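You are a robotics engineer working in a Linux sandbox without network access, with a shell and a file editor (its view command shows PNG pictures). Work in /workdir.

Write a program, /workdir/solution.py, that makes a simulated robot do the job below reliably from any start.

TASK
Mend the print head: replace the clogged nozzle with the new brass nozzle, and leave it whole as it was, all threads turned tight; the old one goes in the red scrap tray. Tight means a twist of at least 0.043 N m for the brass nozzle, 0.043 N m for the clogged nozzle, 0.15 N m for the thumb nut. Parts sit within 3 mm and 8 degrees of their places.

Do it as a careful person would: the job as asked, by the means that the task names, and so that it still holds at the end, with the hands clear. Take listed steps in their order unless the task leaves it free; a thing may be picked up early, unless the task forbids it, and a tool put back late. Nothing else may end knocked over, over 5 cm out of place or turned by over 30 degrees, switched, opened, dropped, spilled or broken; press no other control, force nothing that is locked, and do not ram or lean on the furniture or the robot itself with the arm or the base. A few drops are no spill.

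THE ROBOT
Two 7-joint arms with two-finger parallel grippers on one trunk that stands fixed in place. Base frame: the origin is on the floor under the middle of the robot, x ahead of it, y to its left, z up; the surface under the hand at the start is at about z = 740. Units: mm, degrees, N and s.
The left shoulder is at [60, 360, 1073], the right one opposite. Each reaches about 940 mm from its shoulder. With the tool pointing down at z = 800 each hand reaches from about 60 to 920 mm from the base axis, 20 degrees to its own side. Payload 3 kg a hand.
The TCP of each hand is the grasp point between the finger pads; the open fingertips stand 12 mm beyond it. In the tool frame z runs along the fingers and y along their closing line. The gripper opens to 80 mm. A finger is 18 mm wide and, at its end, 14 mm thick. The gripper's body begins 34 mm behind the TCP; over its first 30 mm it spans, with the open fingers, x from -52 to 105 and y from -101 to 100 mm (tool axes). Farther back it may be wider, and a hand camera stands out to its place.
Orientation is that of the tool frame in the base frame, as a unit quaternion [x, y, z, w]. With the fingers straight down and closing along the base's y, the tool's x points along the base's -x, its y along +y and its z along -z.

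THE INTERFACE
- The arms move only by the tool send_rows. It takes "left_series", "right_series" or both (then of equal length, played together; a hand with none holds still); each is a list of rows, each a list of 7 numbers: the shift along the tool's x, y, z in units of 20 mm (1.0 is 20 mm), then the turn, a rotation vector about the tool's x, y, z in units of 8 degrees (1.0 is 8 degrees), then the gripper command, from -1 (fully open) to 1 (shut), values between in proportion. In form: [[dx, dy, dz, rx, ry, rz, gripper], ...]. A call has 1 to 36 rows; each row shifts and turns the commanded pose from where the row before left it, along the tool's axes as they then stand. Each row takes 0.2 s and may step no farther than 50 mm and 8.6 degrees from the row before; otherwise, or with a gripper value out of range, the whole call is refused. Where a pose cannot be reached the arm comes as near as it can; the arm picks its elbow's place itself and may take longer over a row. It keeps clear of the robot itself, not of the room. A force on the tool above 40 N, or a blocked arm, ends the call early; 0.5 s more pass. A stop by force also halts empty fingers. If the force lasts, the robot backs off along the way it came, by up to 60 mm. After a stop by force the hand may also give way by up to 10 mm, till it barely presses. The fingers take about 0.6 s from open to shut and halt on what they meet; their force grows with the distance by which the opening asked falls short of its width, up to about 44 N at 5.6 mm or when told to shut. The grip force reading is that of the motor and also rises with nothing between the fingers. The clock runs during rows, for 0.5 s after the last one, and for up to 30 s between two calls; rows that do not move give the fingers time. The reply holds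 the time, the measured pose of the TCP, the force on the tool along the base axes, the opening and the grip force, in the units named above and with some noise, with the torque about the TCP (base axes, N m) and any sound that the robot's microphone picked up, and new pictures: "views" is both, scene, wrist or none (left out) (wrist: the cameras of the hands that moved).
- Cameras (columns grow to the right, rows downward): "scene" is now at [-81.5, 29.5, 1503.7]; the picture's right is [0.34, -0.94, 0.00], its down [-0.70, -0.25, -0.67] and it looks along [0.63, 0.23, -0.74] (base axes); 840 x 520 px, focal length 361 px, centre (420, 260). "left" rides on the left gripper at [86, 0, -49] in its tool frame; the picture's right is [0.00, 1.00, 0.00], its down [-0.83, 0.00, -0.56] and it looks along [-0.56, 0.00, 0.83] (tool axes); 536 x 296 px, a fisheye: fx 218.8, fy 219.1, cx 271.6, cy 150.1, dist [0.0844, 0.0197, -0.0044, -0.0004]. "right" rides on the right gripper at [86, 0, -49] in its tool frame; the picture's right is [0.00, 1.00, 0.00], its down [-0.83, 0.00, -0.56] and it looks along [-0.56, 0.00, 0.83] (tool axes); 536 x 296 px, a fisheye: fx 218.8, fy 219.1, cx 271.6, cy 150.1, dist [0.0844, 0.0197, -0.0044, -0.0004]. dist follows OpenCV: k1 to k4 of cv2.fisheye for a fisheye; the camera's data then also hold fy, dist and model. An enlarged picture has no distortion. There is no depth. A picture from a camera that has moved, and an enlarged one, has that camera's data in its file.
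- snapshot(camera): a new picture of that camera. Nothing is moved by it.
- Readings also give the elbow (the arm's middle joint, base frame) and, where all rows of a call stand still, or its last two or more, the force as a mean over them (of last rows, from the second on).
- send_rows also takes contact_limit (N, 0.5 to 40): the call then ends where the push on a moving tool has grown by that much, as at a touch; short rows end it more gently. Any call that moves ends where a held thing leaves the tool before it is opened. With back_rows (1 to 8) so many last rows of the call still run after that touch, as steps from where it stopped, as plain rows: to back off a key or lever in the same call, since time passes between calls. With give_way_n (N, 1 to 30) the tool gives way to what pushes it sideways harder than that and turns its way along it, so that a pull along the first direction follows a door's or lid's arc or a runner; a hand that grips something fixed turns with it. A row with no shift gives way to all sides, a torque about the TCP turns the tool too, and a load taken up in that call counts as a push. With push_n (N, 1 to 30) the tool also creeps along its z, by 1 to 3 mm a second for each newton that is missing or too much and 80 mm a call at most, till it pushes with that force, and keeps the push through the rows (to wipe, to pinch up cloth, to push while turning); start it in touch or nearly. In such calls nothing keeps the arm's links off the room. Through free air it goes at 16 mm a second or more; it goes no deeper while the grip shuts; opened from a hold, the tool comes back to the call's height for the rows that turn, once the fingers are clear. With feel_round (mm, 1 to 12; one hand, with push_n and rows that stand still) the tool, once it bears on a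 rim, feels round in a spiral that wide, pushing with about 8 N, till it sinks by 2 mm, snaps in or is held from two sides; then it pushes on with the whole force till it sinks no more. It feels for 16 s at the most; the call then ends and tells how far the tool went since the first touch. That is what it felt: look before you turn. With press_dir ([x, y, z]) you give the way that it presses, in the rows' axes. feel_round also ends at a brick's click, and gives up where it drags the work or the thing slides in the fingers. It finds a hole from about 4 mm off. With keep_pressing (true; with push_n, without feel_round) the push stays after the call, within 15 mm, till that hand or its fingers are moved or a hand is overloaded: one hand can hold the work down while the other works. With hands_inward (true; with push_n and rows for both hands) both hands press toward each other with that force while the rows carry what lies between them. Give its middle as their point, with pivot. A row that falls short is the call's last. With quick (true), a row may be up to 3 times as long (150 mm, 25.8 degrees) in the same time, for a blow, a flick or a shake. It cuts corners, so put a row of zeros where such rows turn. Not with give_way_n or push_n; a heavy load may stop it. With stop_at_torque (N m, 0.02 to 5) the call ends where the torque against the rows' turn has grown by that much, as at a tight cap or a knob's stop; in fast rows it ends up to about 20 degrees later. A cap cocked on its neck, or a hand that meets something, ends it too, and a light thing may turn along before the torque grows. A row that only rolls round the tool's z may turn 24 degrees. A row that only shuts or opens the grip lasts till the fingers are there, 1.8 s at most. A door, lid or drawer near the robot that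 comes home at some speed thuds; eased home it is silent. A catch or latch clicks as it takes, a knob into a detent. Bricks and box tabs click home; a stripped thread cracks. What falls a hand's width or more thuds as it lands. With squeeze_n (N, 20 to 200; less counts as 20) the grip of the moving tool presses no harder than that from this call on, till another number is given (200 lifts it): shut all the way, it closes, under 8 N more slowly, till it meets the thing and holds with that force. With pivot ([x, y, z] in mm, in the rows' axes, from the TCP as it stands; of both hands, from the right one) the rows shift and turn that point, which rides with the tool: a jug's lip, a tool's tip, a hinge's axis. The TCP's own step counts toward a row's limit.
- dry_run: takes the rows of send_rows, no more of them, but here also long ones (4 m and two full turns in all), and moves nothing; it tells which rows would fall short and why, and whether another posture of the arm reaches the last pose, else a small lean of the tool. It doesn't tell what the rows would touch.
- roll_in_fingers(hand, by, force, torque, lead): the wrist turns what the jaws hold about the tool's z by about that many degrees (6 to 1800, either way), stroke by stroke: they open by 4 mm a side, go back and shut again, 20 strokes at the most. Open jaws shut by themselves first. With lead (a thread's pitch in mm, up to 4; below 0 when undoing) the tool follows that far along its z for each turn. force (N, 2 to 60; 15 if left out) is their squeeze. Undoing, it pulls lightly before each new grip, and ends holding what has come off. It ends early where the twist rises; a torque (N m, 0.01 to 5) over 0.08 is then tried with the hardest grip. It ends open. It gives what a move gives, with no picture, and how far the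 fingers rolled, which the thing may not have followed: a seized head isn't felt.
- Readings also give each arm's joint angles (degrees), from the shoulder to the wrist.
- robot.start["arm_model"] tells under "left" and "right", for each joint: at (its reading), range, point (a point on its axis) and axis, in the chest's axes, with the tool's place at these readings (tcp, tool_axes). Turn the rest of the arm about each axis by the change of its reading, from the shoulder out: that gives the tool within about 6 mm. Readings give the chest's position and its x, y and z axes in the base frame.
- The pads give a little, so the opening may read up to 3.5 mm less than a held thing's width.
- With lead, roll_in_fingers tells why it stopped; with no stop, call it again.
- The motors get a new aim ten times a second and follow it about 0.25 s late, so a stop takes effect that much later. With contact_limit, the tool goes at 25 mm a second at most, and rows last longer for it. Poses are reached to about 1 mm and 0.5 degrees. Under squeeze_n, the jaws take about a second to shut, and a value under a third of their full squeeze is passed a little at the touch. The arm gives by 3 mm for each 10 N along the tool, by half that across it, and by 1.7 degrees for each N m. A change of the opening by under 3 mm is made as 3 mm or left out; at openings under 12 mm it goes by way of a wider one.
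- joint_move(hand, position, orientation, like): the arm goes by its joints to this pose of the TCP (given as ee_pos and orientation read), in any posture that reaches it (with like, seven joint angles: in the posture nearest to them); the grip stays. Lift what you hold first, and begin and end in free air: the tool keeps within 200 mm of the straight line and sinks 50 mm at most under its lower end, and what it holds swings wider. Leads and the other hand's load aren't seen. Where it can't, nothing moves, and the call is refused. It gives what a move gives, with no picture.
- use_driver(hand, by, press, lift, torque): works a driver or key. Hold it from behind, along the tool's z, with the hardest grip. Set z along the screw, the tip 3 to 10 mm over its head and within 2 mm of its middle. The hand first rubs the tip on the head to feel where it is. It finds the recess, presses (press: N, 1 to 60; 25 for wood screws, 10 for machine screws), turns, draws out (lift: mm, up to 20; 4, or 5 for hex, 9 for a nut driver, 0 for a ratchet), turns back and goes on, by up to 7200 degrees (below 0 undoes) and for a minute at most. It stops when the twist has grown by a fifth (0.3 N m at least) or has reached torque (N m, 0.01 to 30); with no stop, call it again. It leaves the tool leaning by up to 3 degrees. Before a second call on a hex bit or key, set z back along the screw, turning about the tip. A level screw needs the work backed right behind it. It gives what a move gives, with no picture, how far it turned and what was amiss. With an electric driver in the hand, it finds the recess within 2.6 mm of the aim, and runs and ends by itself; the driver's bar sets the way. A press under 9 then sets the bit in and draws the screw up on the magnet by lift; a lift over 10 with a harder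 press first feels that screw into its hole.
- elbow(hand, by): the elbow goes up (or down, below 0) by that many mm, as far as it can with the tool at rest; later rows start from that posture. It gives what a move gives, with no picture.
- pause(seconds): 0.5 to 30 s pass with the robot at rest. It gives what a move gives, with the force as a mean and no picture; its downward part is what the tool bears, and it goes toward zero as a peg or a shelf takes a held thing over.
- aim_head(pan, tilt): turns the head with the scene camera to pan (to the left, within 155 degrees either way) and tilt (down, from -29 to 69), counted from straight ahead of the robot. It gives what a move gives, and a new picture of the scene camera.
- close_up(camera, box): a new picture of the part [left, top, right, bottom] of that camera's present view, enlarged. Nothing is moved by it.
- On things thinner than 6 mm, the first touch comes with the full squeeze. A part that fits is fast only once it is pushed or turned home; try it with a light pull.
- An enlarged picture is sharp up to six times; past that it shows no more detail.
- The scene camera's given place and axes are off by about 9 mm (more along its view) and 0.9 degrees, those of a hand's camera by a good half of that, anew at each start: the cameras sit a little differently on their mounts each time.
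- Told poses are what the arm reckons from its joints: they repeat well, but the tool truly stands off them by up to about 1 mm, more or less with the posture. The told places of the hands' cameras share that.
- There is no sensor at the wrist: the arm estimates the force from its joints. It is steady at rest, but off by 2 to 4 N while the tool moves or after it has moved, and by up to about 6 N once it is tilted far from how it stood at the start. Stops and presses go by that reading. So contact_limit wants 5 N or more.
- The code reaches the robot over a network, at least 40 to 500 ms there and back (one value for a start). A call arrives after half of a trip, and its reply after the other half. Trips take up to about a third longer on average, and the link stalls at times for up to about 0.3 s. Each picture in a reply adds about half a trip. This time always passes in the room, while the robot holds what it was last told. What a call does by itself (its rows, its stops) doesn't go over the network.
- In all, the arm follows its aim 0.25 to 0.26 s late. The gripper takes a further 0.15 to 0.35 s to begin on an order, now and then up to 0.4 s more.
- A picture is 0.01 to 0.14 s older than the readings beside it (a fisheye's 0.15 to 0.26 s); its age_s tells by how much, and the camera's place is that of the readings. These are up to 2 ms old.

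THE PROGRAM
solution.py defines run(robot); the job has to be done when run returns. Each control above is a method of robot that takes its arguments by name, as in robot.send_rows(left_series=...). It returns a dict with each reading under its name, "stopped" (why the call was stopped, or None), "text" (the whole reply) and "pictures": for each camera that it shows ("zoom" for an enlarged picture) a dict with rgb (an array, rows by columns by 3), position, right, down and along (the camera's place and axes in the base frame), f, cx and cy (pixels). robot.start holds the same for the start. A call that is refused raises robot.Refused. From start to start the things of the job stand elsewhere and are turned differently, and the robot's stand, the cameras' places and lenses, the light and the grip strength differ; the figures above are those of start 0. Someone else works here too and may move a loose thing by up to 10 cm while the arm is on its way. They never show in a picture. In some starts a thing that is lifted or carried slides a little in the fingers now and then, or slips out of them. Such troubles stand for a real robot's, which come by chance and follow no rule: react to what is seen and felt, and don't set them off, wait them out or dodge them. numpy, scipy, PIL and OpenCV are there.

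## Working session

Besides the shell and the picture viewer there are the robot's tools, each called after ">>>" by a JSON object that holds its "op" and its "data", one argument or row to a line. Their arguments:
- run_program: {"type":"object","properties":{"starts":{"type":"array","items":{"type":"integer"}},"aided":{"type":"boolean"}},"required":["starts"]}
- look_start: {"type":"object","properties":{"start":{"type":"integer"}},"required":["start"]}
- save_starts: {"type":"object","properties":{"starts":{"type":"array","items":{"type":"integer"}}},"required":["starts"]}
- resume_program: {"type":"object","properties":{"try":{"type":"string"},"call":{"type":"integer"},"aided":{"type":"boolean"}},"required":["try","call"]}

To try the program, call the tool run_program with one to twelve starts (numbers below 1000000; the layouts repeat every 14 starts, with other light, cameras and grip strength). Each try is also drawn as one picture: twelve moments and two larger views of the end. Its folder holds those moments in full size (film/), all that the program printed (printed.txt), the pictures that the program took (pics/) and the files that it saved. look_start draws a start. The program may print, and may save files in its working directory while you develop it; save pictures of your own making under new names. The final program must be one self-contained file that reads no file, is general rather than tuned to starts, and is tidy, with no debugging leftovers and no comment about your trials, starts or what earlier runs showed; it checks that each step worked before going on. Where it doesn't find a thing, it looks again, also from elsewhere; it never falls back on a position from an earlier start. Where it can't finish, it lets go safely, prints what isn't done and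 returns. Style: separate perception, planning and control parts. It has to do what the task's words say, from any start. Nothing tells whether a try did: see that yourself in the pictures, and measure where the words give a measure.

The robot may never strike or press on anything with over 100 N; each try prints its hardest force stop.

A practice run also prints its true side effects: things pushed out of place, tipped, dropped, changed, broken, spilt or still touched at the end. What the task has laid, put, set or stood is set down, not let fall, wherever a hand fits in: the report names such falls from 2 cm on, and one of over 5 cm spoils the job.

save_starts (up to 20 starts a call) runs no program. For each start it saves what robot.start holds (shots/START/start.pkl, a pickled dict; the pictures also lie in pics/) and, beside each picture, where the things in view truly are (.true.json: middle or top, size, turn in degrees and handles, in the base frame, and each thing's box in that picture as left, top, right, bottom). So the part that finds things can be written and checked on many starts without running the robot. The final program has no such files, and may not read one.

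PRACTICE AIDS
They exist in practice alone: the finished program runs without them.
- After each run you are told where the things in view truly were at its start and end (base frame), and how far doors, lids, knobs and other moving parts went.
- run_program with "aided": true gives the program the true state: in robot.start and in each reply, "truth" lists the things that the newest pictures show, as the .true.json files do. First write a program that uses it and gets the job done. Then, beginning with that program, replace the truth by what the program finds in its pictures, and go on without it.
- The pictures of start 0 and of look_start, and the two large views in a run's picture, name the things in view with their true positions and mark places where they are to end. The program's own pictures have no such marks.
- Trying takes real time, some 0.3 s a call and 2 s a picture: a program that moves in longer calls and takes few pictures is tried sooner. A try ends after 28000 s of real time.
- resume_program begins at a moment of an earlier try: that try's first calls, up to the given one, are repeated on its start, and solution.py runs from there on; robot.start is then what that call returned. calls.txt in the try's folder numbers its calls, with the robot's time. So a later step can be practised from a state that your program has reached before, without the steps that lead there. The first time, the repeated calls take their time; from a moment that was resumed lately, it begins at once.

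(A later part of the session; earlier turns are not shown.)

```bash
cd /workdir && cat src/c_plan.py
```

```text
# ======================================================================================================================
# PLANNING: what the arms can reach, what they must keep clear of, and which poses to choose
# ======================================================================================================================

HOVER = 32.0
WARY = 112.0    # the height from which the hand feels its way down into a tight place


def pointing(position, camera_side, lean=0.0):
    """A tool pose: fingers down and the camera toward an azimuth, then the fingers swung that way by lean."""
    return shift(*position) @ turn(z=camera_side) @ turn(x=180) @ turn(y=lean)


def between(first, last, share):
    position = (1 - share) * at(first) + share * at(last)
    return put_at(first @ turn(*share * turn_of(inv(first) @ last)), position)


class Chain:
    """The kinematics of one arm. Joint angles come in rows of seven."""
    STRETCHED = 42.0    # the least bend of the elbow to work with
    SEEDS = np.array([(20, 35, 0, 95, j5, 55, j7) for j5 in (0, -100, 100) for j7 in (-150, -45, 60)], float)

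    def __init__(self, start, side):
        model, chest, tool = start["arm_model"][side], np.eye(4), np.eye(4)
        chest[:3] = np.c_[np.transpose(start["chest axes"]), start["chest position"]]
        tool[:3] = np.c_[Rotation.from_matrix(np.transpose(model["tool_axes"])).as_matrix(), model["tcp"]]
        self.zero, (self.low, self.high) = np.array(model["at"]), np.transpose(model["range"])
        self.points, self.axes = moved(chest, model["point"]), np.array(model["axis"]) @ chest[:3, :3].T
        self.tool, self.shoulder = chest @ tool, self.points[0]
        self.wrist = moved(inv(self.tool), self.points[4])
        self.roll_sign = np.sign(self.axes[6] @ self.tool[:3, 2])
        self.reach = length(self.forward(np.array([(0, 0, 0, self.STRETCHED, 0, 0, 0)]))[1][0, 4] - self.shoulder)

    def may_reach(self, pose):
        """A quick test: whether the wrist, which circles the tool's axis, can be near enough to the shoulder."""
        shoulder = moved(inv(pose), self.shoulder)
        return np.hypot(length(shoulder[:2]) - length(self.wrist[:2]), shoulder[2] - self.wrist[2]) < self.reach

    def forward(self, joints):
        """The tool's poses, and a point and the direction of each joint's axis."""
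        poses, points, axes = np.tile(np.eye(4), (len(joints), 1, 1)), [], []
        for point, axis, angles in zip(self.points, self.axes, (joints - self.zero).T):
            points.append(poses[:, :3] @ np.r_[point, 1])
            axes.append(poses[:, :3, :3] @ axis)
            step = np.tile(np.eye(4), (len(joints), 1, 1))
            step[:, :3, :3] = Rotation.from_rotvec(angles[:, None] * axis, degrees=True).as_matrix()
            step[:, :3, 3] = point - step[:, :3, :3] @ point
            poses = poses @ step
        return poses @ self.tool, np.stack(points, axis=1), np.stack(axes, axis=1)

    def solve(self, goals, joints, steps=36, margin=8):
        """Joint angles for each goal from the given ones, with the elbow up; and which goals they reach."""
        goals, joints = np.array(goals), np.array(joints, float)
        for step in range(steps):
            poses, points, axes = self.forward(joints)
            twist = Rotation.from_matrix(goals[:, :3, :3] @ poses[:, :3, :3].transpose(0, 2, 1)).as_rotvec()
            errors = np.c_[goals[:, :3, 3] - poses[:, :3, 3], 200 * twist]
            slopes = np.concatenate([np.cross(axes, poses[:, None, :3, 3] - points), 200 * axes], axis=2)
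            back = slopes @ inv(slopes.transpose(0, 2, 1) @ slopes + 100 * np.eye(6))
            pull = -joints * (0.05, 0, 0.3, 0, 0.03, 0, 0) * (step < steps - 8)
            pull -= np.einsum("nij,nkj,nk->ni", back, slopes, pull)
            change = np.degrees(np.einsum("nij,nj->ni", back, errors)) + pull
            change *= np.minimum(1, 20 / np.abs(change).max(axis=1, keepdims=True).clip(1e-9))
            joints = np.clip(joints + change, self.low + margin, self.high - margin)
        return joints, (np.linalg.norm(errors, axis=1) < 1) & (joints[:, 3] > self.STRETCHED)

    def strain(self, joints):
        """How near to its limits, to full stretch and to a straight wrist each posture is."""
        limits = ((2 * joints - self.low - self.high) / (self.high - self.low)) ** 8
        stretch, straight = np.maximum(65 - joints[:, 3], 0) / 15, np.maximum(30 - joints[:, 5], 0) / 12
        return limits.sum(axis=1) + (joints[:, 2] / 40) ** 2 + stretch ** 2 + straight ** 2 + (joints[:, 4] / 160) ** 2

    def postures(self, goals, present):
        """The best joint angles for each goal, and their cost, which is infinite where none reach it."""
        seeds = np.vstack([present, self.SEEDS])
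        joints, reached = self.solve(np.repeat(goals, len(seeds), axis=0), np.tile(seeds, (len(goals), 1)))
        costs = np.where(reached, self.strain(joints) + np.abs(joints - present).max(axis=1) / 200, np.inf)
        best = np.arange(len(goals)) * len(seeds) + costs.reshape(len(goals), -1).argmin(axis=1)
        return joints[best], costs[best]

    def roll_to_start(self, joints, way):
        """The roll about the tool's z that leaves the last joint room for a half turn that way, well within its range."""
        return self.roll_sign * ((self.low[6] + self.high[6]) / 2 - joints[6]) - 90 * way

    def links(self, joints):
        """Balls (x, y, z, radius) round the wrist and the forearm in each posture."""
        points = self.forward(joints)[1]
        forearm = [points[:, 4] + share * (points[:, 3] - points[:, 4]) for share in (0, 0.25, 0.5, 0.75, 1)]
        return np.pad(np.stack(forearm, axis=1), ((0, 0), (0, 0), (0, 1)), constant_values=80)


def balls_on(xs, ys, zs, spacing, radius):
    """Balls (x, y, z, radius) on the faces of a box."""
    spans = [np.linspace(*span, 2 + int(abs(span[1] - span[0]) / spacing)) for span in (xs, ys, zs)]
    points = box(*spans)
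    points = points[np.any((points == points.min(axis=0)) | (points == points.max(axis=0)), axis=1)]
    return np.c_[points, np.full(len(points), radius)]


@lru_cache(maxsize=2)
def body_balls(tight=False):
    """Balls on the hand's body, camera and wrist, in the tool's frame; their radii are the margins to keep."""
    boxes = (((-22, 22), (-101, 101), (-34, -50)), ((-32, 32), (-101, 101), (-50, -105)),
             ((-53, -28), (-18, 18), (-50, -88)), ((28, 108), (-15, 15), (-46, -80)))
    wrist = [(x, y, z, 58) for z in (-130, -170, -210, -250) for x, y in ((0, 0), (25, 25), (25, -25))]
    return np.vstack([wrist, *(balls_on(*spans, *((4, 2) if tight else (10, 6))) for spans in boxes)])


@lru_cache(maxsize=128)
def tool_balls(opening, tight=False):
    """Balls on the whole hand. The tight ones are many, and keep no more margin than the hand's errors need."""
    levels = (((0, FINGER_THICKNESS), (-6, FINGERTIP)), ((7, 20), (-18, -6)), ((12, 28), (-34, -18)))
    return np.vstack([body_balls(tight), *(balls_on((-9, 9), side * (opening / 2 + np.array(ys)), zs, 3 if tight else 7, 2)
                                           for side in (-1, 1) for ys, zs in levels)])


def travel_balls(opening, load, held):
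    """The hand as it sweeps through the room: nothing may pass between its fingers, and it has its load."""
    between_fingers = balls_on((-9, 9), (-opening / 2, opening / 2), (FINGERTIP - 1, FINGERTIP), 7, 2)
    corners = moved(held, load.corners[::3]) if load else np.zeros((0, 3))
    return np.vstack([tool_balls(round(opening)), between_fingers, np.c_[corners, np.full(len(corners), 4)]])


def carried(pose, balls):
    return np.c_[moved(pose, balls[:, :3]), balls[:, 3]]


class Room:
    """What is known of the table and the things on it."""

    def __init__(self, table):
        self.table = table
        self.places = {}            # the pose of each thing that is not in a hand and not lost
        self.map = None

    def seat(self, kind):
        return self.places[HEAD] @ kind.seat

    def is_on_head(self, kind):
        return kind in self.places and length(moved(inv(self.seat(kind)), moved(self.places[kind], kind.middle))[:2]) < 10 \
            and self.places[kind][2, 3] > self.table + 60

    def is_about(self, point):
        """Whether a point is on the part of the table where the job's things may be."""
        x, y, _ = moved(inv(self.places[HEAD]), point)
        return abs(x) < 480 and -430 < y < 230 and self.map.read(self.map.top, point)

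    def floor_at(self, point):
        """The height of what a thing rests on at a point: the table, or the tray's floor."""
        return self.table + TRAY_FLOOR * self.is_in_tray(point)

    def is_in_tray(self, point):
        return TRAY in self.places and bool(np.all(np.abs(moved(inv(self.places[TRAY]), point)[:2]) < (56, 41)))

    def solids(self, without=()):
        return [(pose @ frame, np.array(spans, float)) for kind, pose in self.places.items() if kind not in without
                for frame, *spans in kind.solids]

    def screens(self, kind):
        """Convex pieces to leave out of pictures when looking for a thing on the table: other things, and its own seat."""
        solids = self.solids([kind] if kind is NUT else [kind, TRAY])
        if kind.seat is not None:
            solids += [(self.seat(kind) @ shift(z=kind.thread) @ frame, spans) for frame, *spans in kind.solids]
        return [moved(pose, box(*spans)) for pose, spans in solids]

    def gaps(self, balls, without=()):
        """The gap between each ball and the nearest thing."""
        gaps = np.full(len(balls), np.inf)
        for pose, spans in self.solids(without):
            outside = np.abs(moved(inv(pose), balls[:, :3]) - spans.mean(axis=1)) - np.ptp(spans, axis=1) / 2
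            gaps = np.minimum(gaps, np.linalg.norm(np.maximum(outside, 0), axis=1) - balls[:, 3])
        return gaps

    def clearance(self, balls, without=()):
        """The least gap between balls and things; below zero where they overlap, or where one sinks into the table."""
        return min(self.gaps(balls, without).min(), -1 if self.is_sunk(balls) else np.inf)

    def is_clear(self, pose, balls, without=(), margin=0):
        """Whether balls carried to a pose keep clear of things. A few of them are tried first, which mostly tells."""
        return all(self.clearance(carried(pose, some), without) > margin for some in (balls[::1 + len(balls) // 300], balls))

    def has_room_for(self, kind, pose):
        """Whether a thing can be at a pose: on the table, and not inside what is fixed there."""
        middle, loose = moved(pose, kind.middle), set(self.places) - {HEAD, HOLDER}
        return self.is_about(middle) and self.gaps(np.r_[middle, 0.6 * kind.radius][None], loose | {kind})[0] > 0

    def is_sunk(self, balls):
        return np.min(balls[:, 2] - balls[:, 3]) < self.table - 3

    def space(self, points):
        """How far the bare table reaches round the spot under each point."""
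        balls = np.c_[points[:, :2], np.tile((self.table + 3, 0), (len(points), 1))]
        return np.minimum(self.gaps(balls), self.map.read(self.map.bare, points))


@dataclass
class Option:
    """A tool pose to go down to from straight above."""
    cost: float
    pose: np.ndarray
    opening: float
    rise: float = HOVER
    joints: np.ndarray = None
    target: np.ndarray = None       # where the held thing is to be
    margin: float = 0.0             # the clearance wanted beyond the usual one
    tight: bool = False             # whether less than the usual one has to do

    @property
    def hover(self):
        return shift(z=self.rise) @ self.pose


def choose(room, chain, present, options, without=(), suits=lambda option: True):
    """The cheapest option that suits and that the arm reaches with the hand clear of things all the way down, or None."""
    def clear_ones():
        near = (option for option in sorted(options, key=lambda option: option.cost) if chain.may_reach(option.pose))
        for option in itertools.islice(near, 9000):
            balls = tool_balls(round(option.opening), option.tight)
            rises = np.linspace(0, option.rise, 1 + int(np.ceil(option.rise / 16)))
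            if all(room.is_clear(shift(z=rise) @ option.pose, balls, without, option.margin) for rise in rises) and suits(option):
                yield option

    candidates = clear_ones()
    for _ in range(8):
        group = list(itertools.islice(candidates, 24))
        if not group:
            break
        joints, costs = chain.postures([option.pose for option in group], present)
        upper, reached = chain.solve([option.hover for option in group], joints, steps=10)
        clear = [room.clearance(links) > 0 for links in chain.links(joints)]
        costs = np.where(reached & clear, costs + [option.cost for option in group], np.inf)
        best = costs.argmin()
        if np.isfinite(costs[best]):
            return replace(group[best], cost=costs[best], joints=upper[best])
    return None


def route(room, chain, start, present, goal, joints, balls):
    """Tool poses that lead from start to goal clear of things: up, across by the joints, and down. Or None."""
    def gap(pose):
        return room.clearance(carried(pose, balls))

    allowed = min(0, gap(start), gap(goal)) - 0.5
    for height, back in ((-np.inf, 0), *itertools.product((170, 215, 300), (0,)), (215, 120), (320, 150)):
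        ends = [put_at(pose, np.r_[at(pose)[:2] - back * heading(azimuth(at(pose) - chain.shoulder))[:2],
                                   max(pose[2, 3], room.table + height)]) for pose in (start, goal)]
        (first, last), reached = chain.solve(ends, [present, joints], steps=8, margin=0)
        if not reached.all() and height > 0:
            continue
        shares = np.linspace(0, 1, 2 + int(max(np.abs(last - first).max() / 5, length(at(ends[1]) - at(ends[0])) / 22)))
        postures = first + shares[:, None] * (last - first)
        poses = chain.forward(postures)[0]
        across = [pose @ between(inv(poses[0]) @ ends[0], inv(poses[-1]) @ ends[1], share) for pose, share in zip(poses, shares)]
        climbs = [shift(z=end[2, 3] - pose[2, 3]) @ pose for pose, end in zip((start, goal), ends)]
        legs = [between(a, b, share) for a, b in ((start, climbs[0]), (climbs[0], ends[0]), (ends[1], climbs[1]), (climbs[1], goal))
                for share in np.linspace(0, 1, 2 + int(length(at(a) - at(b)) / 15))]
        lowest = min(start[2, 3], goal[2, 3], room.table + 70) - 3
        margins = np.minimum(12, 4 * np.minimum(np.arange(len(across)), np.arange(len(across))[::-1])) - 0.5
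        if (all(gap(pose) > allowed for pose in legs)
                and all(gap(pose) > margin and pose[2, 3] > lowest for margin, pose in zip(margins, across))
                and all(room.clearance(links) > -10 for links in chain.links(postures))):
            return [climbs[0], *across, climbs[1], goal]
    return None


def stands(pose):
    return angle_between(pose[:3, 2], UP) < 25


def lies(pose):
    return abs(angle_between(pose[:3, 2], UP) - 90) < 35


def above_floor(room, pose):
    """The tool pose, raised if need be so that its fingertips stay clear of what is under them."""
    lowest = moved(pose, box((-9, 9), (0,), (FINGERTIP,)))[:, 2].min()
    return shift(z=max(0.0, room.floor_at(at(pose)) + 1.6 - lowest)) @ pose


def top_grips(room, kind, pose, leans=(0,)):
    """Grips on a thing that stands, across its axis; on the duct, across its length too."""
    sides = azimuth(pose[:3, 0]) + np.array((0, 180) if kind is DUCT else range(0, 360, 45 if kind is NUT else 15))
    height = kind.grip - kind.thread * (pose[2, 3] < room.table + 60)
    pad = moved(pose, (0, 0, height - 7) if stands(pose) else kind.middle)
    return [Option(abs(lean) / 10 + extra, above_floor(room, pointing(pad, side, lean) @ shift(z=-7)), 2 * kind.radius + play)
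            for side in sides for lean in leans for play, extra in ((12, 0), (7, 3))]


def side_grips(room, kind, pose, skews, leans):
    """Grips on a thing that lies. With no skew, the jaws close across it and the camera is on the side of its top."""
    options, size = [], np.ptp(kind.corners[:, 2])
    for skew, lean in itertools.product(skews, leans):
        slant = abs((skew + 90) % 180 - 90)
        lengthwise = slant > 60
        pad = moved(pose, (0, 0, size / 2) if lengthwise else kind.middle)
        width = 2 * kind.radius + (size - 2 * kind.radius) * min(1.0, slant / 60)
        cost = abs(lean + 10) / 15 + (2 + (90 - slant) / 10 if lengthwise else slant / 10)
        grip = above_floor(room, pointing(pad, azimuth(pose[:3, 2]) + skew, lean) @ shift(z=-4))
        options += [Option(cost + extra, grip, width + play) for play, extra in ((14, 0), (7, 1))]
    return options


def mounting_grips(room, kind, pose):
    """Grips from which the thing can go straight onto its seat."""
    if kind in (NEW_NOZZLE, OLD_NOZZLE):
        return side_grips(room, kind, pose, (0,), (-10, -5, 0, -17, -24)) if lies(pose) else []
    return top_grips(room, kind, pose) if stands(pose) else []


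def any_grips(room, kind, pose):
    """All plain grips on a thing; on one that has fallen over, best those from which it can be set upright."""
    leans = (0, 10, -10, 20, -20, 30, 40, 45, 50)
    grips = side_grips(room, kind, pose, range(0, 360, 5), leans) if lies(pose) else top_grips(room, kind, pose, leans)
    if kind in (NUT, SOCK, DUCT) and not stands(pose):
        for grip in grips:
            grip.cost += min(cost for cost, _ in attitudes(kind, inv(grip.pose) @ pose, (-20, 45)))
    return grips


def tight_grips(room, kind, pose):
    """Grips with little room round the hand; also those in which one finger of the wide open hand draws the thing in."""
    middle, options = moved(pose, kind.middle), []
    corners = moved(pose, kind.corners) - middle
    for side, offset in itertools.product(range(0, 360, 5), (0, -5, 5)):
        closing = heading(side - 90)
        extent = corners[np.abs(corners @ heading(side) - offset) < 12] @ closing
        low, high = extent.min() - 3, extent.max() + 3
        for opening, aside in ((high - low, (high + low) / 2), (80, high - 40), (80, low + 40)):
            if high - low > 80 or not room.has_room_for(kind, shift(*aside * closing) @ pose):
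                continue
            for lean, margin in itertools.product((0, 2, 4, 6, 10, 20, 30, 40, 50, 55), (0, 2)):
                grip = above_floor(room, pointing(middle + offset * heading(side) + aside * closing, side, lean) @ shift(z=-4))
                cost = (high - low) / 10 + abs(offset) / 3 + lean / 30 - 2 * margin
                options.append(Option(cost, grip, opening, WARY, margin=margin, tight=True))
    return options


def sweeps(room, chain, kind, pose):
    """Strokes of the wide open hand in which the back of one finger pushes a thing away from the print head."""
    def tool_at(point, side):
        tools = (above_floor(room, pointing(point * (1, 1, 0), side, lean) @ shift(z=-FINGERTIP)) for lean in (*range(12), 15, 20, 30))
        tool = next(filter(chain.may_reach, tools), None)
        return tool if tool is not None and room.is_clear(tool, tool_balls(80, True), [kind]) else None

    middle, options = moved(pose, kind.middle), []
    corners = moved(pose, kind.corners) - middle
    for side, finger, offset, veer in itertools.product(range(0, 360, 3), (-1, 1), range(-6, 7, 2), range(-20, 21, 10)):
        facing, across = finger * heading(side - 90), heading(side)
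        course = heading(azimuth(facing) + veer)
        if angle_between(course, (middle - at(room.places[HEAD])) * (1, 1, 0)) > 85:
            continue
        back = 3 - np.min(corners[np.abs(corners @ across - offset) < 12] @ facing)
        start = middle + offset * across - back * course - (40 + FINGER_THICKNESS) * facing
        path = list(itertools.takewhile(lambda tool: tool is not None, (tool_at(start + way * course, side) for way in range(0, 46, 3))))
        if len(path) > 6:
            freedom = room.gaps(np.r_[middle + at(path[-1]) - at(path[0]) + 45 * UP, 0][None], [kind])[0]
            options.append(Option(abs(offset) / 8 - len(path) / 2 - freedom / 4, path[0], 80, WARY, target=path[-1], tight=True))
    return options


def attitudes(kind, held, leans=range(-25, 81, 5)):
    """(cost, attitude) for the ways to set a held thing down: a nozzle as flat as can be, the rest as upright."""
    poses = [pointing((0, 0, 0), 0, lean) @ held for lean in leans]
    tilts = [angle_between(pose[:3, 2], UP) for pose in poses]
    if kind in (NEW_NOZZLE, OLD_NOZZLE):
        return [(abs(tilt - 90) / 30 + abs(lean) / 60, pose) for tilt, lean, pose in zip(tilts, leans, poses)]
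    upright = [(0.0, np.eye(4))] if tilts[np.argmin(np.abs(leans))] < 15 else []
    return upright or [(tilt / 4, pose) for tilt, pose in zip(tilts, poses)]


def seatings(room, kind, held):
    """Tool poses that bring a held thing to its seat, or to the start of its thread."""
    seat = room.seat(kind) @ shift(z=kind.thread)
    return [Option(0, seat @ turn(z=spin) @ inv(held), 2 * kind.radius + 8, kind.entry - kind.thread + 12,
                   target=seat @ turn(z=spin)) for spin in ((0,) if kind is DUCT else range(0, 360, 10))]


def resting(room, kind, pose, spot):
    """The pose moved so that the thing's middle is over the spot and its lowest point on what is under it."""
    pose = shift(*spot - moved(pose, kind.middle)) @ pose
    return shift(z=room.floor_at(spot) - moved(pose, kind.corners)[:, 2].min()) @ pose


def placings(room, kind, held, spots):
    """Tool poses that set a held thing down at one of the (cost, spot)s; a nozzle best with its tip toward the robot."""
    options, head = [], room.places[HEAD]
    for (extra, attitude), yaw in itertools.product(attitudes(kind, held), range(0, 360, 30)):
        target = resting(room, kind, turn(z=yaw) @ attitude, at(head))
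        tool = target @ inv(held)
        if room.is_sunk(carried(tool, body_balls())):
            continue
        extra += angle_between((target[:3, 2] if kind is NEW_NOZZLE else tool[:3, 0]), head[:3, 1]) / 150
        for cost, spot in spots:
            step = shift(*np.r_[spot[:2], room.floor_at(spot)] - at(head))
            options.append(Option(cost + extra, above_floor(room, step @ tool), 2 * kind.radius + 12, target=step @ target))
    return options


def tray_placings(room, kind, held):
    spots = [(np.hypot(x, y) / 25, moved(room.places[TRAY], (x, y, 0))) for x in (-24, 0, 24) for y in (-12, 0, 12)]
    return placings(room, kind, held, spots)


def table_placings(room, kind, held, shoulder):
    """Placings on bare table, best in front of the print head and within easy reach of the given shoulder."""
    grid = box(range(-340, 341, 20), range(-160, 221, 20), (0,))
    points = moved(room.places[HEAD], grid)
    space = room.space(points)
    costs = (np.hypot(grid[:, 0], grid[:, 1] - 60) / 100 + np.maximum(0, 70 - space) / 20 + (grid[:, 1] < 0)
             + np.maximum(0, np.linalg.norm((points - shoulder)[:, :2], axis=1) - 620) / 40)
    spots = [(costs[k], points[k]) for k in np.argsort(costs) if space[k] > 40 and not room.is_in_tray(points[k])][:50]
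    options = [replace(option, margin=5) for option in placings(room, kind, held, spots)]
    if kind is DUCT and options:
        space = room.space(np.vstack([moved(option.target, kind.corners[::9]) for option in options]))
        options = list(itertools.compress(options, space.reshape(len(options), -1).min(axis=1) > 14))
    return options


LOOKOUTS = (((0, 60, 285), 90), ((40, -10, 215), 0), ((-40, -10, 215), 180), ((200, 50, 230), 90), ((-200, 50, 230), 90))


def lookouts(room, chain, position, camera_side):
    """Tool poses near one of LOOKOUTS, which are places and camera sides in the print head's frame."""
    head = room.places[HEAD]
    point = moved(head, position)
    homeward = heading(azimuth(chain.shoulder - point))
    return [Option(abs(swing) / 10 + back / 20, pointing(point + back * homeward, azimuth(head[:3, 0]) + camera_side + swing), 80, 0)
            for swing in (0, 20, -20) for back in (0, 40, 90, 150, 220)]


def parking(chain, pan):
    """A tool pose near the arm's shoulder, out of the way of the scene camera at that pan."""
    outward = np.sign(chain.shoulder[1])
    swing = outward * np.clip(1.8 * (outward * pan - 15), 0, 90)
    return pointing(chain.shoulder + 270 * heading(swing) + 27 * UP, swing + 180)


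def effort(room, chain, present):
    """How hard it is for an arm to reach the nut and the nozzle from above, and the bore from the side."""
    sideways = inv(pointing((0, 0, 10.5), 0, -10)) @ NEW_NOZZLE.rests[0][0]
    tasks = [top_grips(room, kind, room.seat(kind)) for kind in (NUT, OLD_NOZZLE)] + [seatings(room, NEW_NOZZLE, sideways)]
    options = [choose(room, chain, present, task, (NUT, DUCT, SOCK, OLD_NOZZLE)) for task in tasks]
    return sum(option.cost if option else 100 for option in options)
```

```bash
cd /workdir && cat src/d_ctrl.py; cat src/a_head.py
```

```text
# ======================================================================================================================
# CONTROL: one arm with its gripper and camera
# ======================================================================================================================

class Setback(Exception):
    """A step has not worked. The job takes stock and tries it again."""


class Hand:
    STRIDE, SWING = 26.0, 7.0       # the longest row in free air
    TOUCH = 6.0                     # N, what counts as a touch
    TURNS = 16                      # more than any thread has

    def __init__(self, robot, side, room):
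        self.robot, self.side, self.room = robot, side, room
        self.chain = Chain(robot.start, side)
        self.read(robot.start)
        self.lens = robot.start["pictures"][side]
        self.camera = inv(self.pose) @ camera_pose(self.lens)
        self.order = self.opening           # the opening asked for
        self.mount = None                   # the camera's error, once it is known
        self.load = self.held = None        # what the hand holds, and that thing's pose in the tool's frame

    def read(self, reply):
        self.pose = shift(*reply[f"{self.side}_ee_pos"])
        self.pose[:3, :3] = Rotation.from_quat(reply[f"{self.side}_orientation"]).as_matrix()
        self.joints = np.array(reply[f"{self.side}_joint angles"], float)
        self.opening = reply[f"{self.side}_gripper_width"]

    def send(self, steps, **options):
        """Play steps, which are poses in the tool's frame. Returns the last reply."""
        rows = [[*(at(step) / 20).tolist(), *(turn_of(step) / 8).tolist(), float(np.clip(1 - self.order / 40, -1, 1))]
                for step in steps]
        for first in range(0, len(rows), 36):
            reply = self.robot.send_rows(**{f"{self.side}_series": rows[first:first + 36]}, **options)
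            self.read(reply)
            if self.load and (self.opening < 2 or "left the tool" in (reply["stopped"] or "")):
                kind, self.load = self.load, None
                raise Setback(f"the {kind.name} has slipped out of the fingers")
            if reply["stopped"]:
                break
        return reply

    def steps(self, poses, stride):
        """The steps through poses, with a halt at each corner, which the arm would otherwise cut."""
        steps, course = [], np.zeros(3)
        for first, last in zip([self.pose, *poses], poses):
            leg = at(last) - at(first)
            if length(leg) > 3:
                if length(course) and angle_between(leg, course) > 35:
                    steps.append(np.eye(4))
                course = leg
            count = max(length(leg) / stride, length(turn_of(inv(first) @ last)) / self.SWING)
            stations = [between(first, last, share) for share in np.linspace(0, 1, 2 + int(count))]
            steps += [inv(a) @ b for a, b in zip(stations, stations[1:]) if not is_near(a, b, 0.02, 0.01)]
        return steps or [np.eye(4)]

    def follow(self, poses, stride=STRIDE):
        """Go through poses in free air."""
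        stopped = self.send(self.steps(poses, stride))["stopped"]
        if stopped:
            raise Setback(f"the {self.side} arm was stopped: {stopped}")

    def settle(self, goal, within=0.7):
        """Get exactly to a pose nearby. The joints overshoot small steps, so these are made short."""
        for _ in range(4):
            if is_near(self.pose, goal, within, 0.3):
                return
            self.follow([between(self.pose, goal, 0.65) if is_near(self.pose, goal, 2, 1) else goal], 10)
        if not is_near(self.pose, goal, 2.5, 1.5):
            raise Setback(f"the {self.side} arm has not reached its pose")

    def choose(self, options, without=(), **wishes):
        return choose(self.room, self.chain, self.joints, options, without, **wishes)

    def travel(self, option):
        """Go to the pose above an option, clear of things, and open the empty hand as the option needs."""
        if not self.load:
            self.order = option.opening
        if abs(self.joints[2]) > (28 if option.joints[1] > 0 else 5) and not is_near(self.pose, option.hover, 30, 20):
            self.read(self.robot.elbow(hand=self.side, by=300))
        balls = travel_balls(max(self.order, self.opening), self.load, self.held)
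        poses = route(self.room, self.chain, self.pose, self.joints, option.hover, option.joints, balls)
        if poses:
            self.follow(poses)
        if not poses or not is_near(self.pose, option.hover, 10, 3):
            self.swing_over(option)
        self.settle(option.hover, 1.0)
        self.send([np.eye(4)] * 2)

    def swing_over(self, option):
        """Change the arm's posture by its joints, high above the things and drawn back from them."""
        def aloft(pose):
            outward = at(pose) - self.chain.shoulder
            place = self.chain.shoulder + min(length(outward[:2]), 480) * heading(azimuth(outward))
            return put_at(pose, np.r_[place[:2], self.room.table + 300])

        def climbed(pose):
            return shift(z=max(0, self.room.table + 170 - pose[2, 3])) @ pose

        self.follow([climbed(self.pose), aloft(self.pose)])
        goal = aloft(option.hover)
        like = self.chain.solve([goal], [option.joints])[0][0]
        self.read(self.robot.joint_move(hand=self.side, position=at(goal).tolist(), like=like.tolist(),
                                        orientation=Rotation.from_matrix(goal[:3, :3]).as_quat().tolist()))
        self.follow([climbed(option.hover), option.hover])

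    def rise(self, height, stride=6):
        self.follow([shift(z=height) @ self.pose], stride)

    def lower(self, goal, slack, stride=4):
        """Go to a pose below, slowly at the end, or as far as a touch allows. Returns the height left to go.

        The force reading jumps as the arm starts to move, so a touch more than slack above the goal is felt for twice."""
        touched = np.inf
        for _ in range(8):
            left = self.pose[2, 3] - goal[2, 3]
            station, pace = (shift(z=5) @ goal, stride) if left > 6.5 else (goal, 1.2)
            stopped = self.send(self.steps([station], pace), contact_limit=self.TOUCH)["stopped"]
            left = self.pose[2, 3] - goal[2, 3]
            if stopped and (left < slack or left > touched - 1.5) or not stopped and station is goal:
                break
            touched = left if stopped else np.inf
        return left

    def push(self, force, **options):
        """Press straight down for a moment, then ease off."""
        down = (self.pose[:3, :3].T @ -UP).tolist()
        self.send([np.eye(4)] * 8, push_n=force, press_dir=down, **options)
        self.send([np.eye(4)] * 6, push_n=1, press_dir=down)

    def open(self, opening):
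        self.order, self.load = opening, None
        self.send([np.eye(4)])

    def close(self, kind, pose):
        """Shut the jaws on a thing that is at the given pose."""
        self.order = 0
        self.send([np.eye(4)], squeeze_n=kind.squeeze)
        if self.opening < 2:
            raise Setback(f"the jaws have missed the {kind.name}")
        self.take(kind, pose)

    def take(self, kind, pose):
        held = inv(self.pose) @ pose
        self.load, self.held = kind, shift(y=-moved(held, kind.middle)[1]) @ held
        self.room.places.pop(kind, None)

    def roll(self, way, place, **options):
        """Turn what is between the jaws along its thread by one turn, in (1) or out (-1). Returns why that stopped, if it did.

        The wrist is first wound back and centred over the place, so that the strokes need no swing of the elbow."""
        angle = self.chain.roll_to_start(self.joints, way)
        count = int(abs(angle) / 15)
        if count:
            self.send([np.eye(4)] + [turn(z=15 * np.sign(angle))] * count)
        self.settle(pointing(place, azimuth(self.pose[:3, 0])), 1.0)
        reply = self.robot.roll_in_fingers(hand=self.side, by=360 * way, lead=PITCH * way, force=26, **options)
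        self.read(reply)
        return reply["stopped"] or ""

    def unscrew(self, place):
        """Undo the part between the open jaws. Returns whether it has come off, and is in the jaws."""
        for _ in range(self.TURNS):
            stopped = self.roll(-1, place)
            if stopped:
                return "come off" in stopped and "still held" in stopped
        return False

    def tighten(self, place, torque):
        """Screw in the part between the open jaws. Returns whether it has stood the torque, twice in a row."""
        stood = False
        for _ in range(self.TURNS):
            stopped = self.roll(1, place, torque=torque)
            if stopped and (stood or "rose to the torque" not in stopped):
                return "rose to the torque" in stopped
            stood = bool(stopped)
        return False

    def nip_up(self):
        """Twist a small tight part till the fingers slip on it, since a new grip may have eased it by a few degrees."""
        opening, self.order = self.order, 0
        self.send([np.eye(4)], squeeze_n=30)
        self.send([turn(z=3)] * 10 + [np.eye(4)] * 2)
        self.open(opening)

    def look(self, point, zoom):
        box = zoom_box(self.lens, moved(inv(self.pose @ self.camera), point), zoom)
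        picture = self.robot.close_up(camera=self.side, box=box)["pictures"]["zoom"]
        return View(picture, self.pose, self.opening, np.zeros(6) if self.mount is None else self.mount)

    def look_at(self, kind, point):
        """A view of a point, enlarged to suit the thing that is expected there."""
        distance = length(point - at(self.pose @ self.camera))
        return self.look(point, float(np.clip(2.5 * distance / (90 + 1.9 * kind.radius), 1.5, 6)))

    def check_load(self):
        """See how the held thing sits in the fingers. Returns whether it is known well enough to be fitted."""
        view = self.look_at(self.load, moved(self.pose @ self.held, self.load.middle))
        self.held, firm = in_hand(view, self.load, self.held)
        return firm
"""Replace the clogged nozzle of the print head and put the head together again.

Lengths are in mm and angles in degrees. A pose is a 4 x 4 matrix, in the base frame unless said otherwise.
The file has five parts: geometry, perception, planning, control, and the job itself.
"""
import itertools
from dataclasses import dataclass, field, replace
from functools import lru_cache, partial

import cv2
import numpy as np
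from scipy.spatial.transform import Rotation

# ======================================================================================================================
# GEOMETRY: poses, and the shapes of the things
# ======================================================================================================================

UP = np.array([0.0, 0.0, 1.0])
TABLE_HEIGHT = 740.0        # roughly; it is measured at the print head
inv = np.linalg.inv


def shift(x=0.0, y=0.0, z=0.0):
    pose = np.eye(4)
    pose[:3, 3] = x, y, z
    return pose


def turn(x=0.0, y=0.0, z=0.0):
    """The pose of a rotation vector."""
    pose = np.eye(4)
    pose[:3, :3] = cv2.Rodrigues(np.radians([float(x), float(y), float(z)]))[0]
    return pose


def turn_of(pose):
    return Rotation.from_matrix(pose[:3, :3]).as_rotvec(degrees=True)


def nudge(step):
    """The pose of three shifts and three turns."""
    return shift(*step[:3]) @ turn(*step[3:6])


def moved(pose, points):
    return np.asarray(points, float) @ pose[:3, :3].T + pose[:3, 3]


def at(pose):
    return pose[:3, 3].copy()


def put_at(pose, position):
    return shift(*(position - at(pose))) @ pose


def length(vector):
    return float(np.linalg.norm(vector))


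def azimuth(vector):
    return float(np.degrees(np.arctan2(vector[1], vector[0])))


def heading(angle):
    return np.array([np.cos(np.radians(angle)), np.sin(np.radians(angle)), 0.0])


def angle_between(a, b):
    return float(np.degrees(np.arccos(np.clip(a @ b / length(a) / length(b), -1, 1))))


def is_near(first, last, distance, angle):
    return length(at(first) - at(last)) < distance and length(turn_of(inv(first) @ last)) < angle


def disc(radius, z, x=0.0, y=0.0, corners=40):
    angles = np.linspace(0, 2 * np.pi, corners, endpoint=False)
    return np.c_[x + radius * np.cos(angles), y + radius * np.sin(angles), np.full(corners, float(z))]


def drum(radius, bottom, top, x=0.0, y=0.0):
    return np.vstack([disc(radius, bottom, x, y), disc(radius, top, x, y)])


def box(xs, ys, zs):
    return np.array(list(itertools.product(xs, ys, zs)), float)


@dataclass
class Colour:
    """A colour, in terms of the logarithms of red, green and blue."""
    cue: tuple                  # weights whose sum is higher on this colour than beside it
    redness: tuple = (-9, 9)    # the range of red less green
    yellowness: tuple = (-9, 9)     # of green less blue
    brightness: tuple = (0, 9)      # of green
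    mirrors: bool = False           # whether it has no colour of its own but that of what is near it

    def covers(self, tones):
        red, green, blue = np.moveaxis(tones, -1, 0)
        tests = ((red - green, self.redness), (green - blue, self.yellowness), (green, self.brightness))
        return np.all([(value > low) & (value < high) for value, (low, high) in tests], axis=0)


TEAL = Colour((-0.7, 0.7, 0), redness=(-9, -0.1), yellowness=(-0.15, 0.4))
RED = Colour((0.45, -0.9, 0.45), redness=(0.6, 9))
BLUE = Colour((-0.7, 0, 0.7), redness=(-9, 0.05), yellowness=(-9, -0.15))
ORANGE = Colour((0.8, -0.2, -0.6), redness=(0.33, 0.9), yellowness=(0.4, 9))
BRASS = Colour((0, 1, -1), redness=(0.1, 0.7), yellowness=(0.6, 9))
GREY = Colour((-0.7, -0.3, 1), redness=(-0.15, 0.3), yellowness=(-0.15, 0.3))
STEEL = Colour((-0.9, -0.3, 1.5), mirrors=True)
WHITE = Colour((-0.4, 0, 0.8), redness=(-0.15, 0.2), yellowness=(-0.15, 0.24), brightness=(4.7, 9))
DARK = Colour((-0.33, -0.34, -0.33), redness=(-0.2, 0.6), brightness=(0, 4.15))
WOOD = Colour((0, 1.3, -1), redness=(-0.06, 0.45), yellowness=(0.12, 0.75), brightness=(4.0, 9))


@dataclass
class Patch:
    """A region of one colour: a union of convex pieces, each given by its corners."""
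    colour: Colour
    pieces: list
    facing: int = 0     # +1 or -1 for a flat mark that shows only from above or from below


@dataclass(eq=False)
class Kind:
    """A thing's look, and how it rests on the table. Its z axis points up when it is in use."""
    name: str
    shape: list                 # patches, those in front first; the first one's colour is what catches the eye
    middle: tuple               # the middle of that colour, and where the jaws take the thing
    radius: float               # about the radius of that colour, and half of what the jaws take
    rests: list                 # (pose at the table's origin, the yaws that look different)
    solids: list = None         # boxes (pose, xs, ys, zs) to keep clear of; the bounding box if left out
    spins: tuple = (0,)         # the turns about its axis that look different and do not matter
    seat: np.ndarray = None     # its pose on the print head
    grip: float = 0.0           # the TCP's height in its frame, for a grip from above
    squeeze: float = 200.0      # N
    entry: float = 0.0          # how far above its seat it is clear of what it sits on
    thread: float = 0.0         # how far above its seat the thread starts
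    torque: float = 0.0         # N m, to tighten it with
    corners: np.ndarray = field(init=False)

    def __post_init__(self):
        self.corners = np.vstack([piece for patch in self.shape for piece in patch.pieces])
        if self.solids is None:
            self.solids = [(np.eye(4), *np.c_[self.corners.min(axis=0), self.corners.max(axis=0)])]

    def can_rest(self, pose):
        """Whether the thing can stay on the table at this pose's tilt."""
        return any(abs(angle_between(pose[:3, 2], UP) - angle_between(rest[:3, 2], UP)) < 6 for rest, _ in self.rests)


ANY_YAW, ONE_YAW = range(0, 360, 15), (0,)
PITCH = 0.8


def lying(radius, middle):
    """A round part on its side, its top toward x."""
    return shift(z=radius) @ turn(y=90) @ shift(z=-middle)


def overturned(height):
    return shift(z=height) @ turn(x=180)


def upright_boxes(*spans):
    return [(np.eye(4), *span) for span in spans]


def nozzle_kind(name, colour):
    head = [drum(6.4, 20.1, 28.9), np.vstack([drum(3.05, 28.9, 32.7), disc(0.7, 37)])]
    return Kind(name, [Patch(colour, head), Patch(STEEL, [drum(2.2, 0, 20.1)])], (0, 0, 24.5), 6.5,
                [(lying(6.5, 24.5), ANY_YAW)], seat=shift(z=80), grip=35.3, entry=20, thread=6, torque=0.06)


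NEW_NOZZLE, OLD_NOZZLE = nozzle_kind("brass nozzle", BRASS), nozzle_kind("clogged nozzle", DARK)
NUT = Kind("thumb nut",
           [Patch(RED, [drum(11.4, 6.8, 17.1), drum(7.1, 0, 6.8),
                        *(drum(4.27, 6.8, 17.1, *8.36 * heading(a)[:2])[::2] for a in range(0, 360, 45))]),
            Patch(Colour((-0.5, 1, -0.5)), [disc(4.7, 17.1)], 1), Patch(DARK, [disc(2.75, 17.1)], 1),
            Patch(DARK, [disc(2.75, 0)], -1)],
           (0, 0, 11.7), 12.7,
           [(np.eye(4), (0, 15, 30)), (overturned(17.1), (0, 15, 30)), (lying(12, 11.7) @ turn(z=22.5), ANY_YAW)],
           spins=(0, 15, -15), seat=shift(48, 0, 103.9), grip=23.8, entry=10.5, thread=5, torque=0.23)
SOCK = Kind("silicone sock",
            [Patch(BLUE, [np.vstack([drum(11, 0, 22.8), disc(10.4, 23.4)])]),
             Patch(DARK, [disc(4.0, 23.4)], 1), Patch(DARK, [disc(7.7, 0.8)], -1)],
            (0, 0, 11.7), 11, [(np.eye(4), ONE_YAW), (overturned(23.4), ONE_YAW), (lying(11, 11.7), ANY_YAW)],
            seat=shift(z=88.4), grip=21.6, squeeze=20, entry=29)
DUCT = Kind("fan duct",
            [Patch(TEAL, [np.vstack([drum(24.75, 0, 15.9), disc(24.25, 16.5)]),
                          drum(9.5, 0, 14.25, x=-42), box((-42, 0), (-8.2, 8.2), (0, 13.4)),
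                          drum(9.9, 0, 5.7, x=48), box((0, 48), (-7.5, 7.5), (0, 5.7))]),
             Patch(Colour((0, -0.8, 0.4)), [disc(7.8, 16.5)], 1), Patch(DARK, [disc(3.2, 14.25, x=-42)], 1)],
            (0, 0, 8), 25, [(np.eye(4), ANY_YAW), (overturned(16.5), ANY_YAW)],
            upright_boxes(((-24, 24), (-24, 24), (0, 16.5)), ((-52, 0), (-10, 10), (0, 14.3)), ((0, 58), (-10, 10), (0, 6))),
            seat=shift(z=98), grip=15.5, entry=19)
TRAY_FLOOR = 4.0
TRAY = Kind("red scrap tray",
            [Patch(RED, [np.vstack([disc(5, z, a * x, b * y, 16) for a in (-1, 1) for b in (-1, 1)
                                    for x, y, z in ((50.4, 35.5, 0), (54.6, 39.6, 23))])])],
            (0, 0, 12), 48, [(np.eye(4), range(0, 180, 10))],
            upright_boxes(*(((-60, 60), ys, (0, 23)) for ys in ((-45, -39), (39, 45))),
                          *((xs, (-45, 45), (0, 23)) for xs in ((-60, -54), (54, 60)))))
HOLDER = Kind("holder", [Patch(GREY, [drum(14, 0, 24), box((-29, 29), (-7.5, 7.5), (0, 4))])],
              (0, 0, 12), 15, [(np.eye(4), range(0, 180, 15))],
              upright_boxes(((-14, 14), (-14, 14), (0, 25)), ((-29, 29), (-8, 8), (0, 8))))
LEAFLET = Kind("leaflet", [Patch(WHITE, [np.array([(x, y, z) for x, z in ((0, 0), (137, 264)) for y in (-210, 210)], float)])],
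               (68, 0, 132), 140, [(np.eye(4), range(-88, 89, 8))], [(turn(y=27), (-5, 150), (-218, 218), (0, 302))])

# The print head's frame lies on the table under the nozzle; x runs toward the stud and y toward the fan.
HEAD = Kind("print head",
            [Patch(TEAL, [moved(DUCT.seat, piece) for piece in DUCT.shape[0].pieces]),
             Patch(RED, [drum(12, 110, 121, x=48)]),
             Patch(ORANGE, [box((-65.5, 65.5), (-33, 33), (0, 4)), box((-80, 80), (-7, 7), (0, 4))])],
            (0, 0, 108), 24, [(np.eye(4), range(0, 360, 5))],
            upright_boxes(((-66, 66), (-33, 33), (0, 4)), ((-80, 80), (-7, 7), (0, 8)),         # base plate
                          ((-52, 52), (-29, 29), (0, 17)), ((-57, 57), (-21, 21), (0, 48)),     # cradle, body
                          ((-12, 12), (-12, 12), (48, 89)), ((-7, 7), (-7, 7), (88, 100)),      # hot end
                          ((-16, 16), (0, 26), (46, 78)),                                       # fan
                          ((-63, -21), (-8, 8), (48, 82)), ((-57, -27), (-8, 8), (82, 98)),     # blower
                          ((-45, -39), (-3, 3), (98, 106)),                                     # pin
                          ((40, 56), (-8, 8), (48, 98)), ((45, 51), (-3, 3), (98, 114))))       # post, stud

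CAMERA_ON_TOOL = np.array([85.9, 0.0, -48.2])
FINGERTIP, FINGER_THICKNESS = 12.0, 14.0


def pad_pieces(opening):
    """The two black finger pads, in the tool's frame."""
    profile = ((9.4, -5.7, 8.9), (9.4, 8.6, 8.9), (5.5, 11.5, 8.9), (-5.5, 11.5, 8.9), (-9, 8.6, 8.9), (-9, -5.7, 8))
    return [np.array([(x, side * (opening / 2 + y), z) for x, z, back in profile for y in (0.2, back)])
            for side in (-1, 1)]


def hand_pieces(opening):
    """All that the hand's camera sees of its own hand, in the tool's frame."""
    fingers = [np.vstack([box((-11, 11), side * (opening / 2 + np.array(ys)), (z,)) for ys, z in levels])
               for side in (-1, 1) for levels in ((((8, 15), 9), ((8, 15), -6)), (((8, 18), -6), ((8, 28), -34)))]
    return [*pad_pieces(opening), *fingers, box((-22, 22), (-101, 101), (-50, -34))]
```

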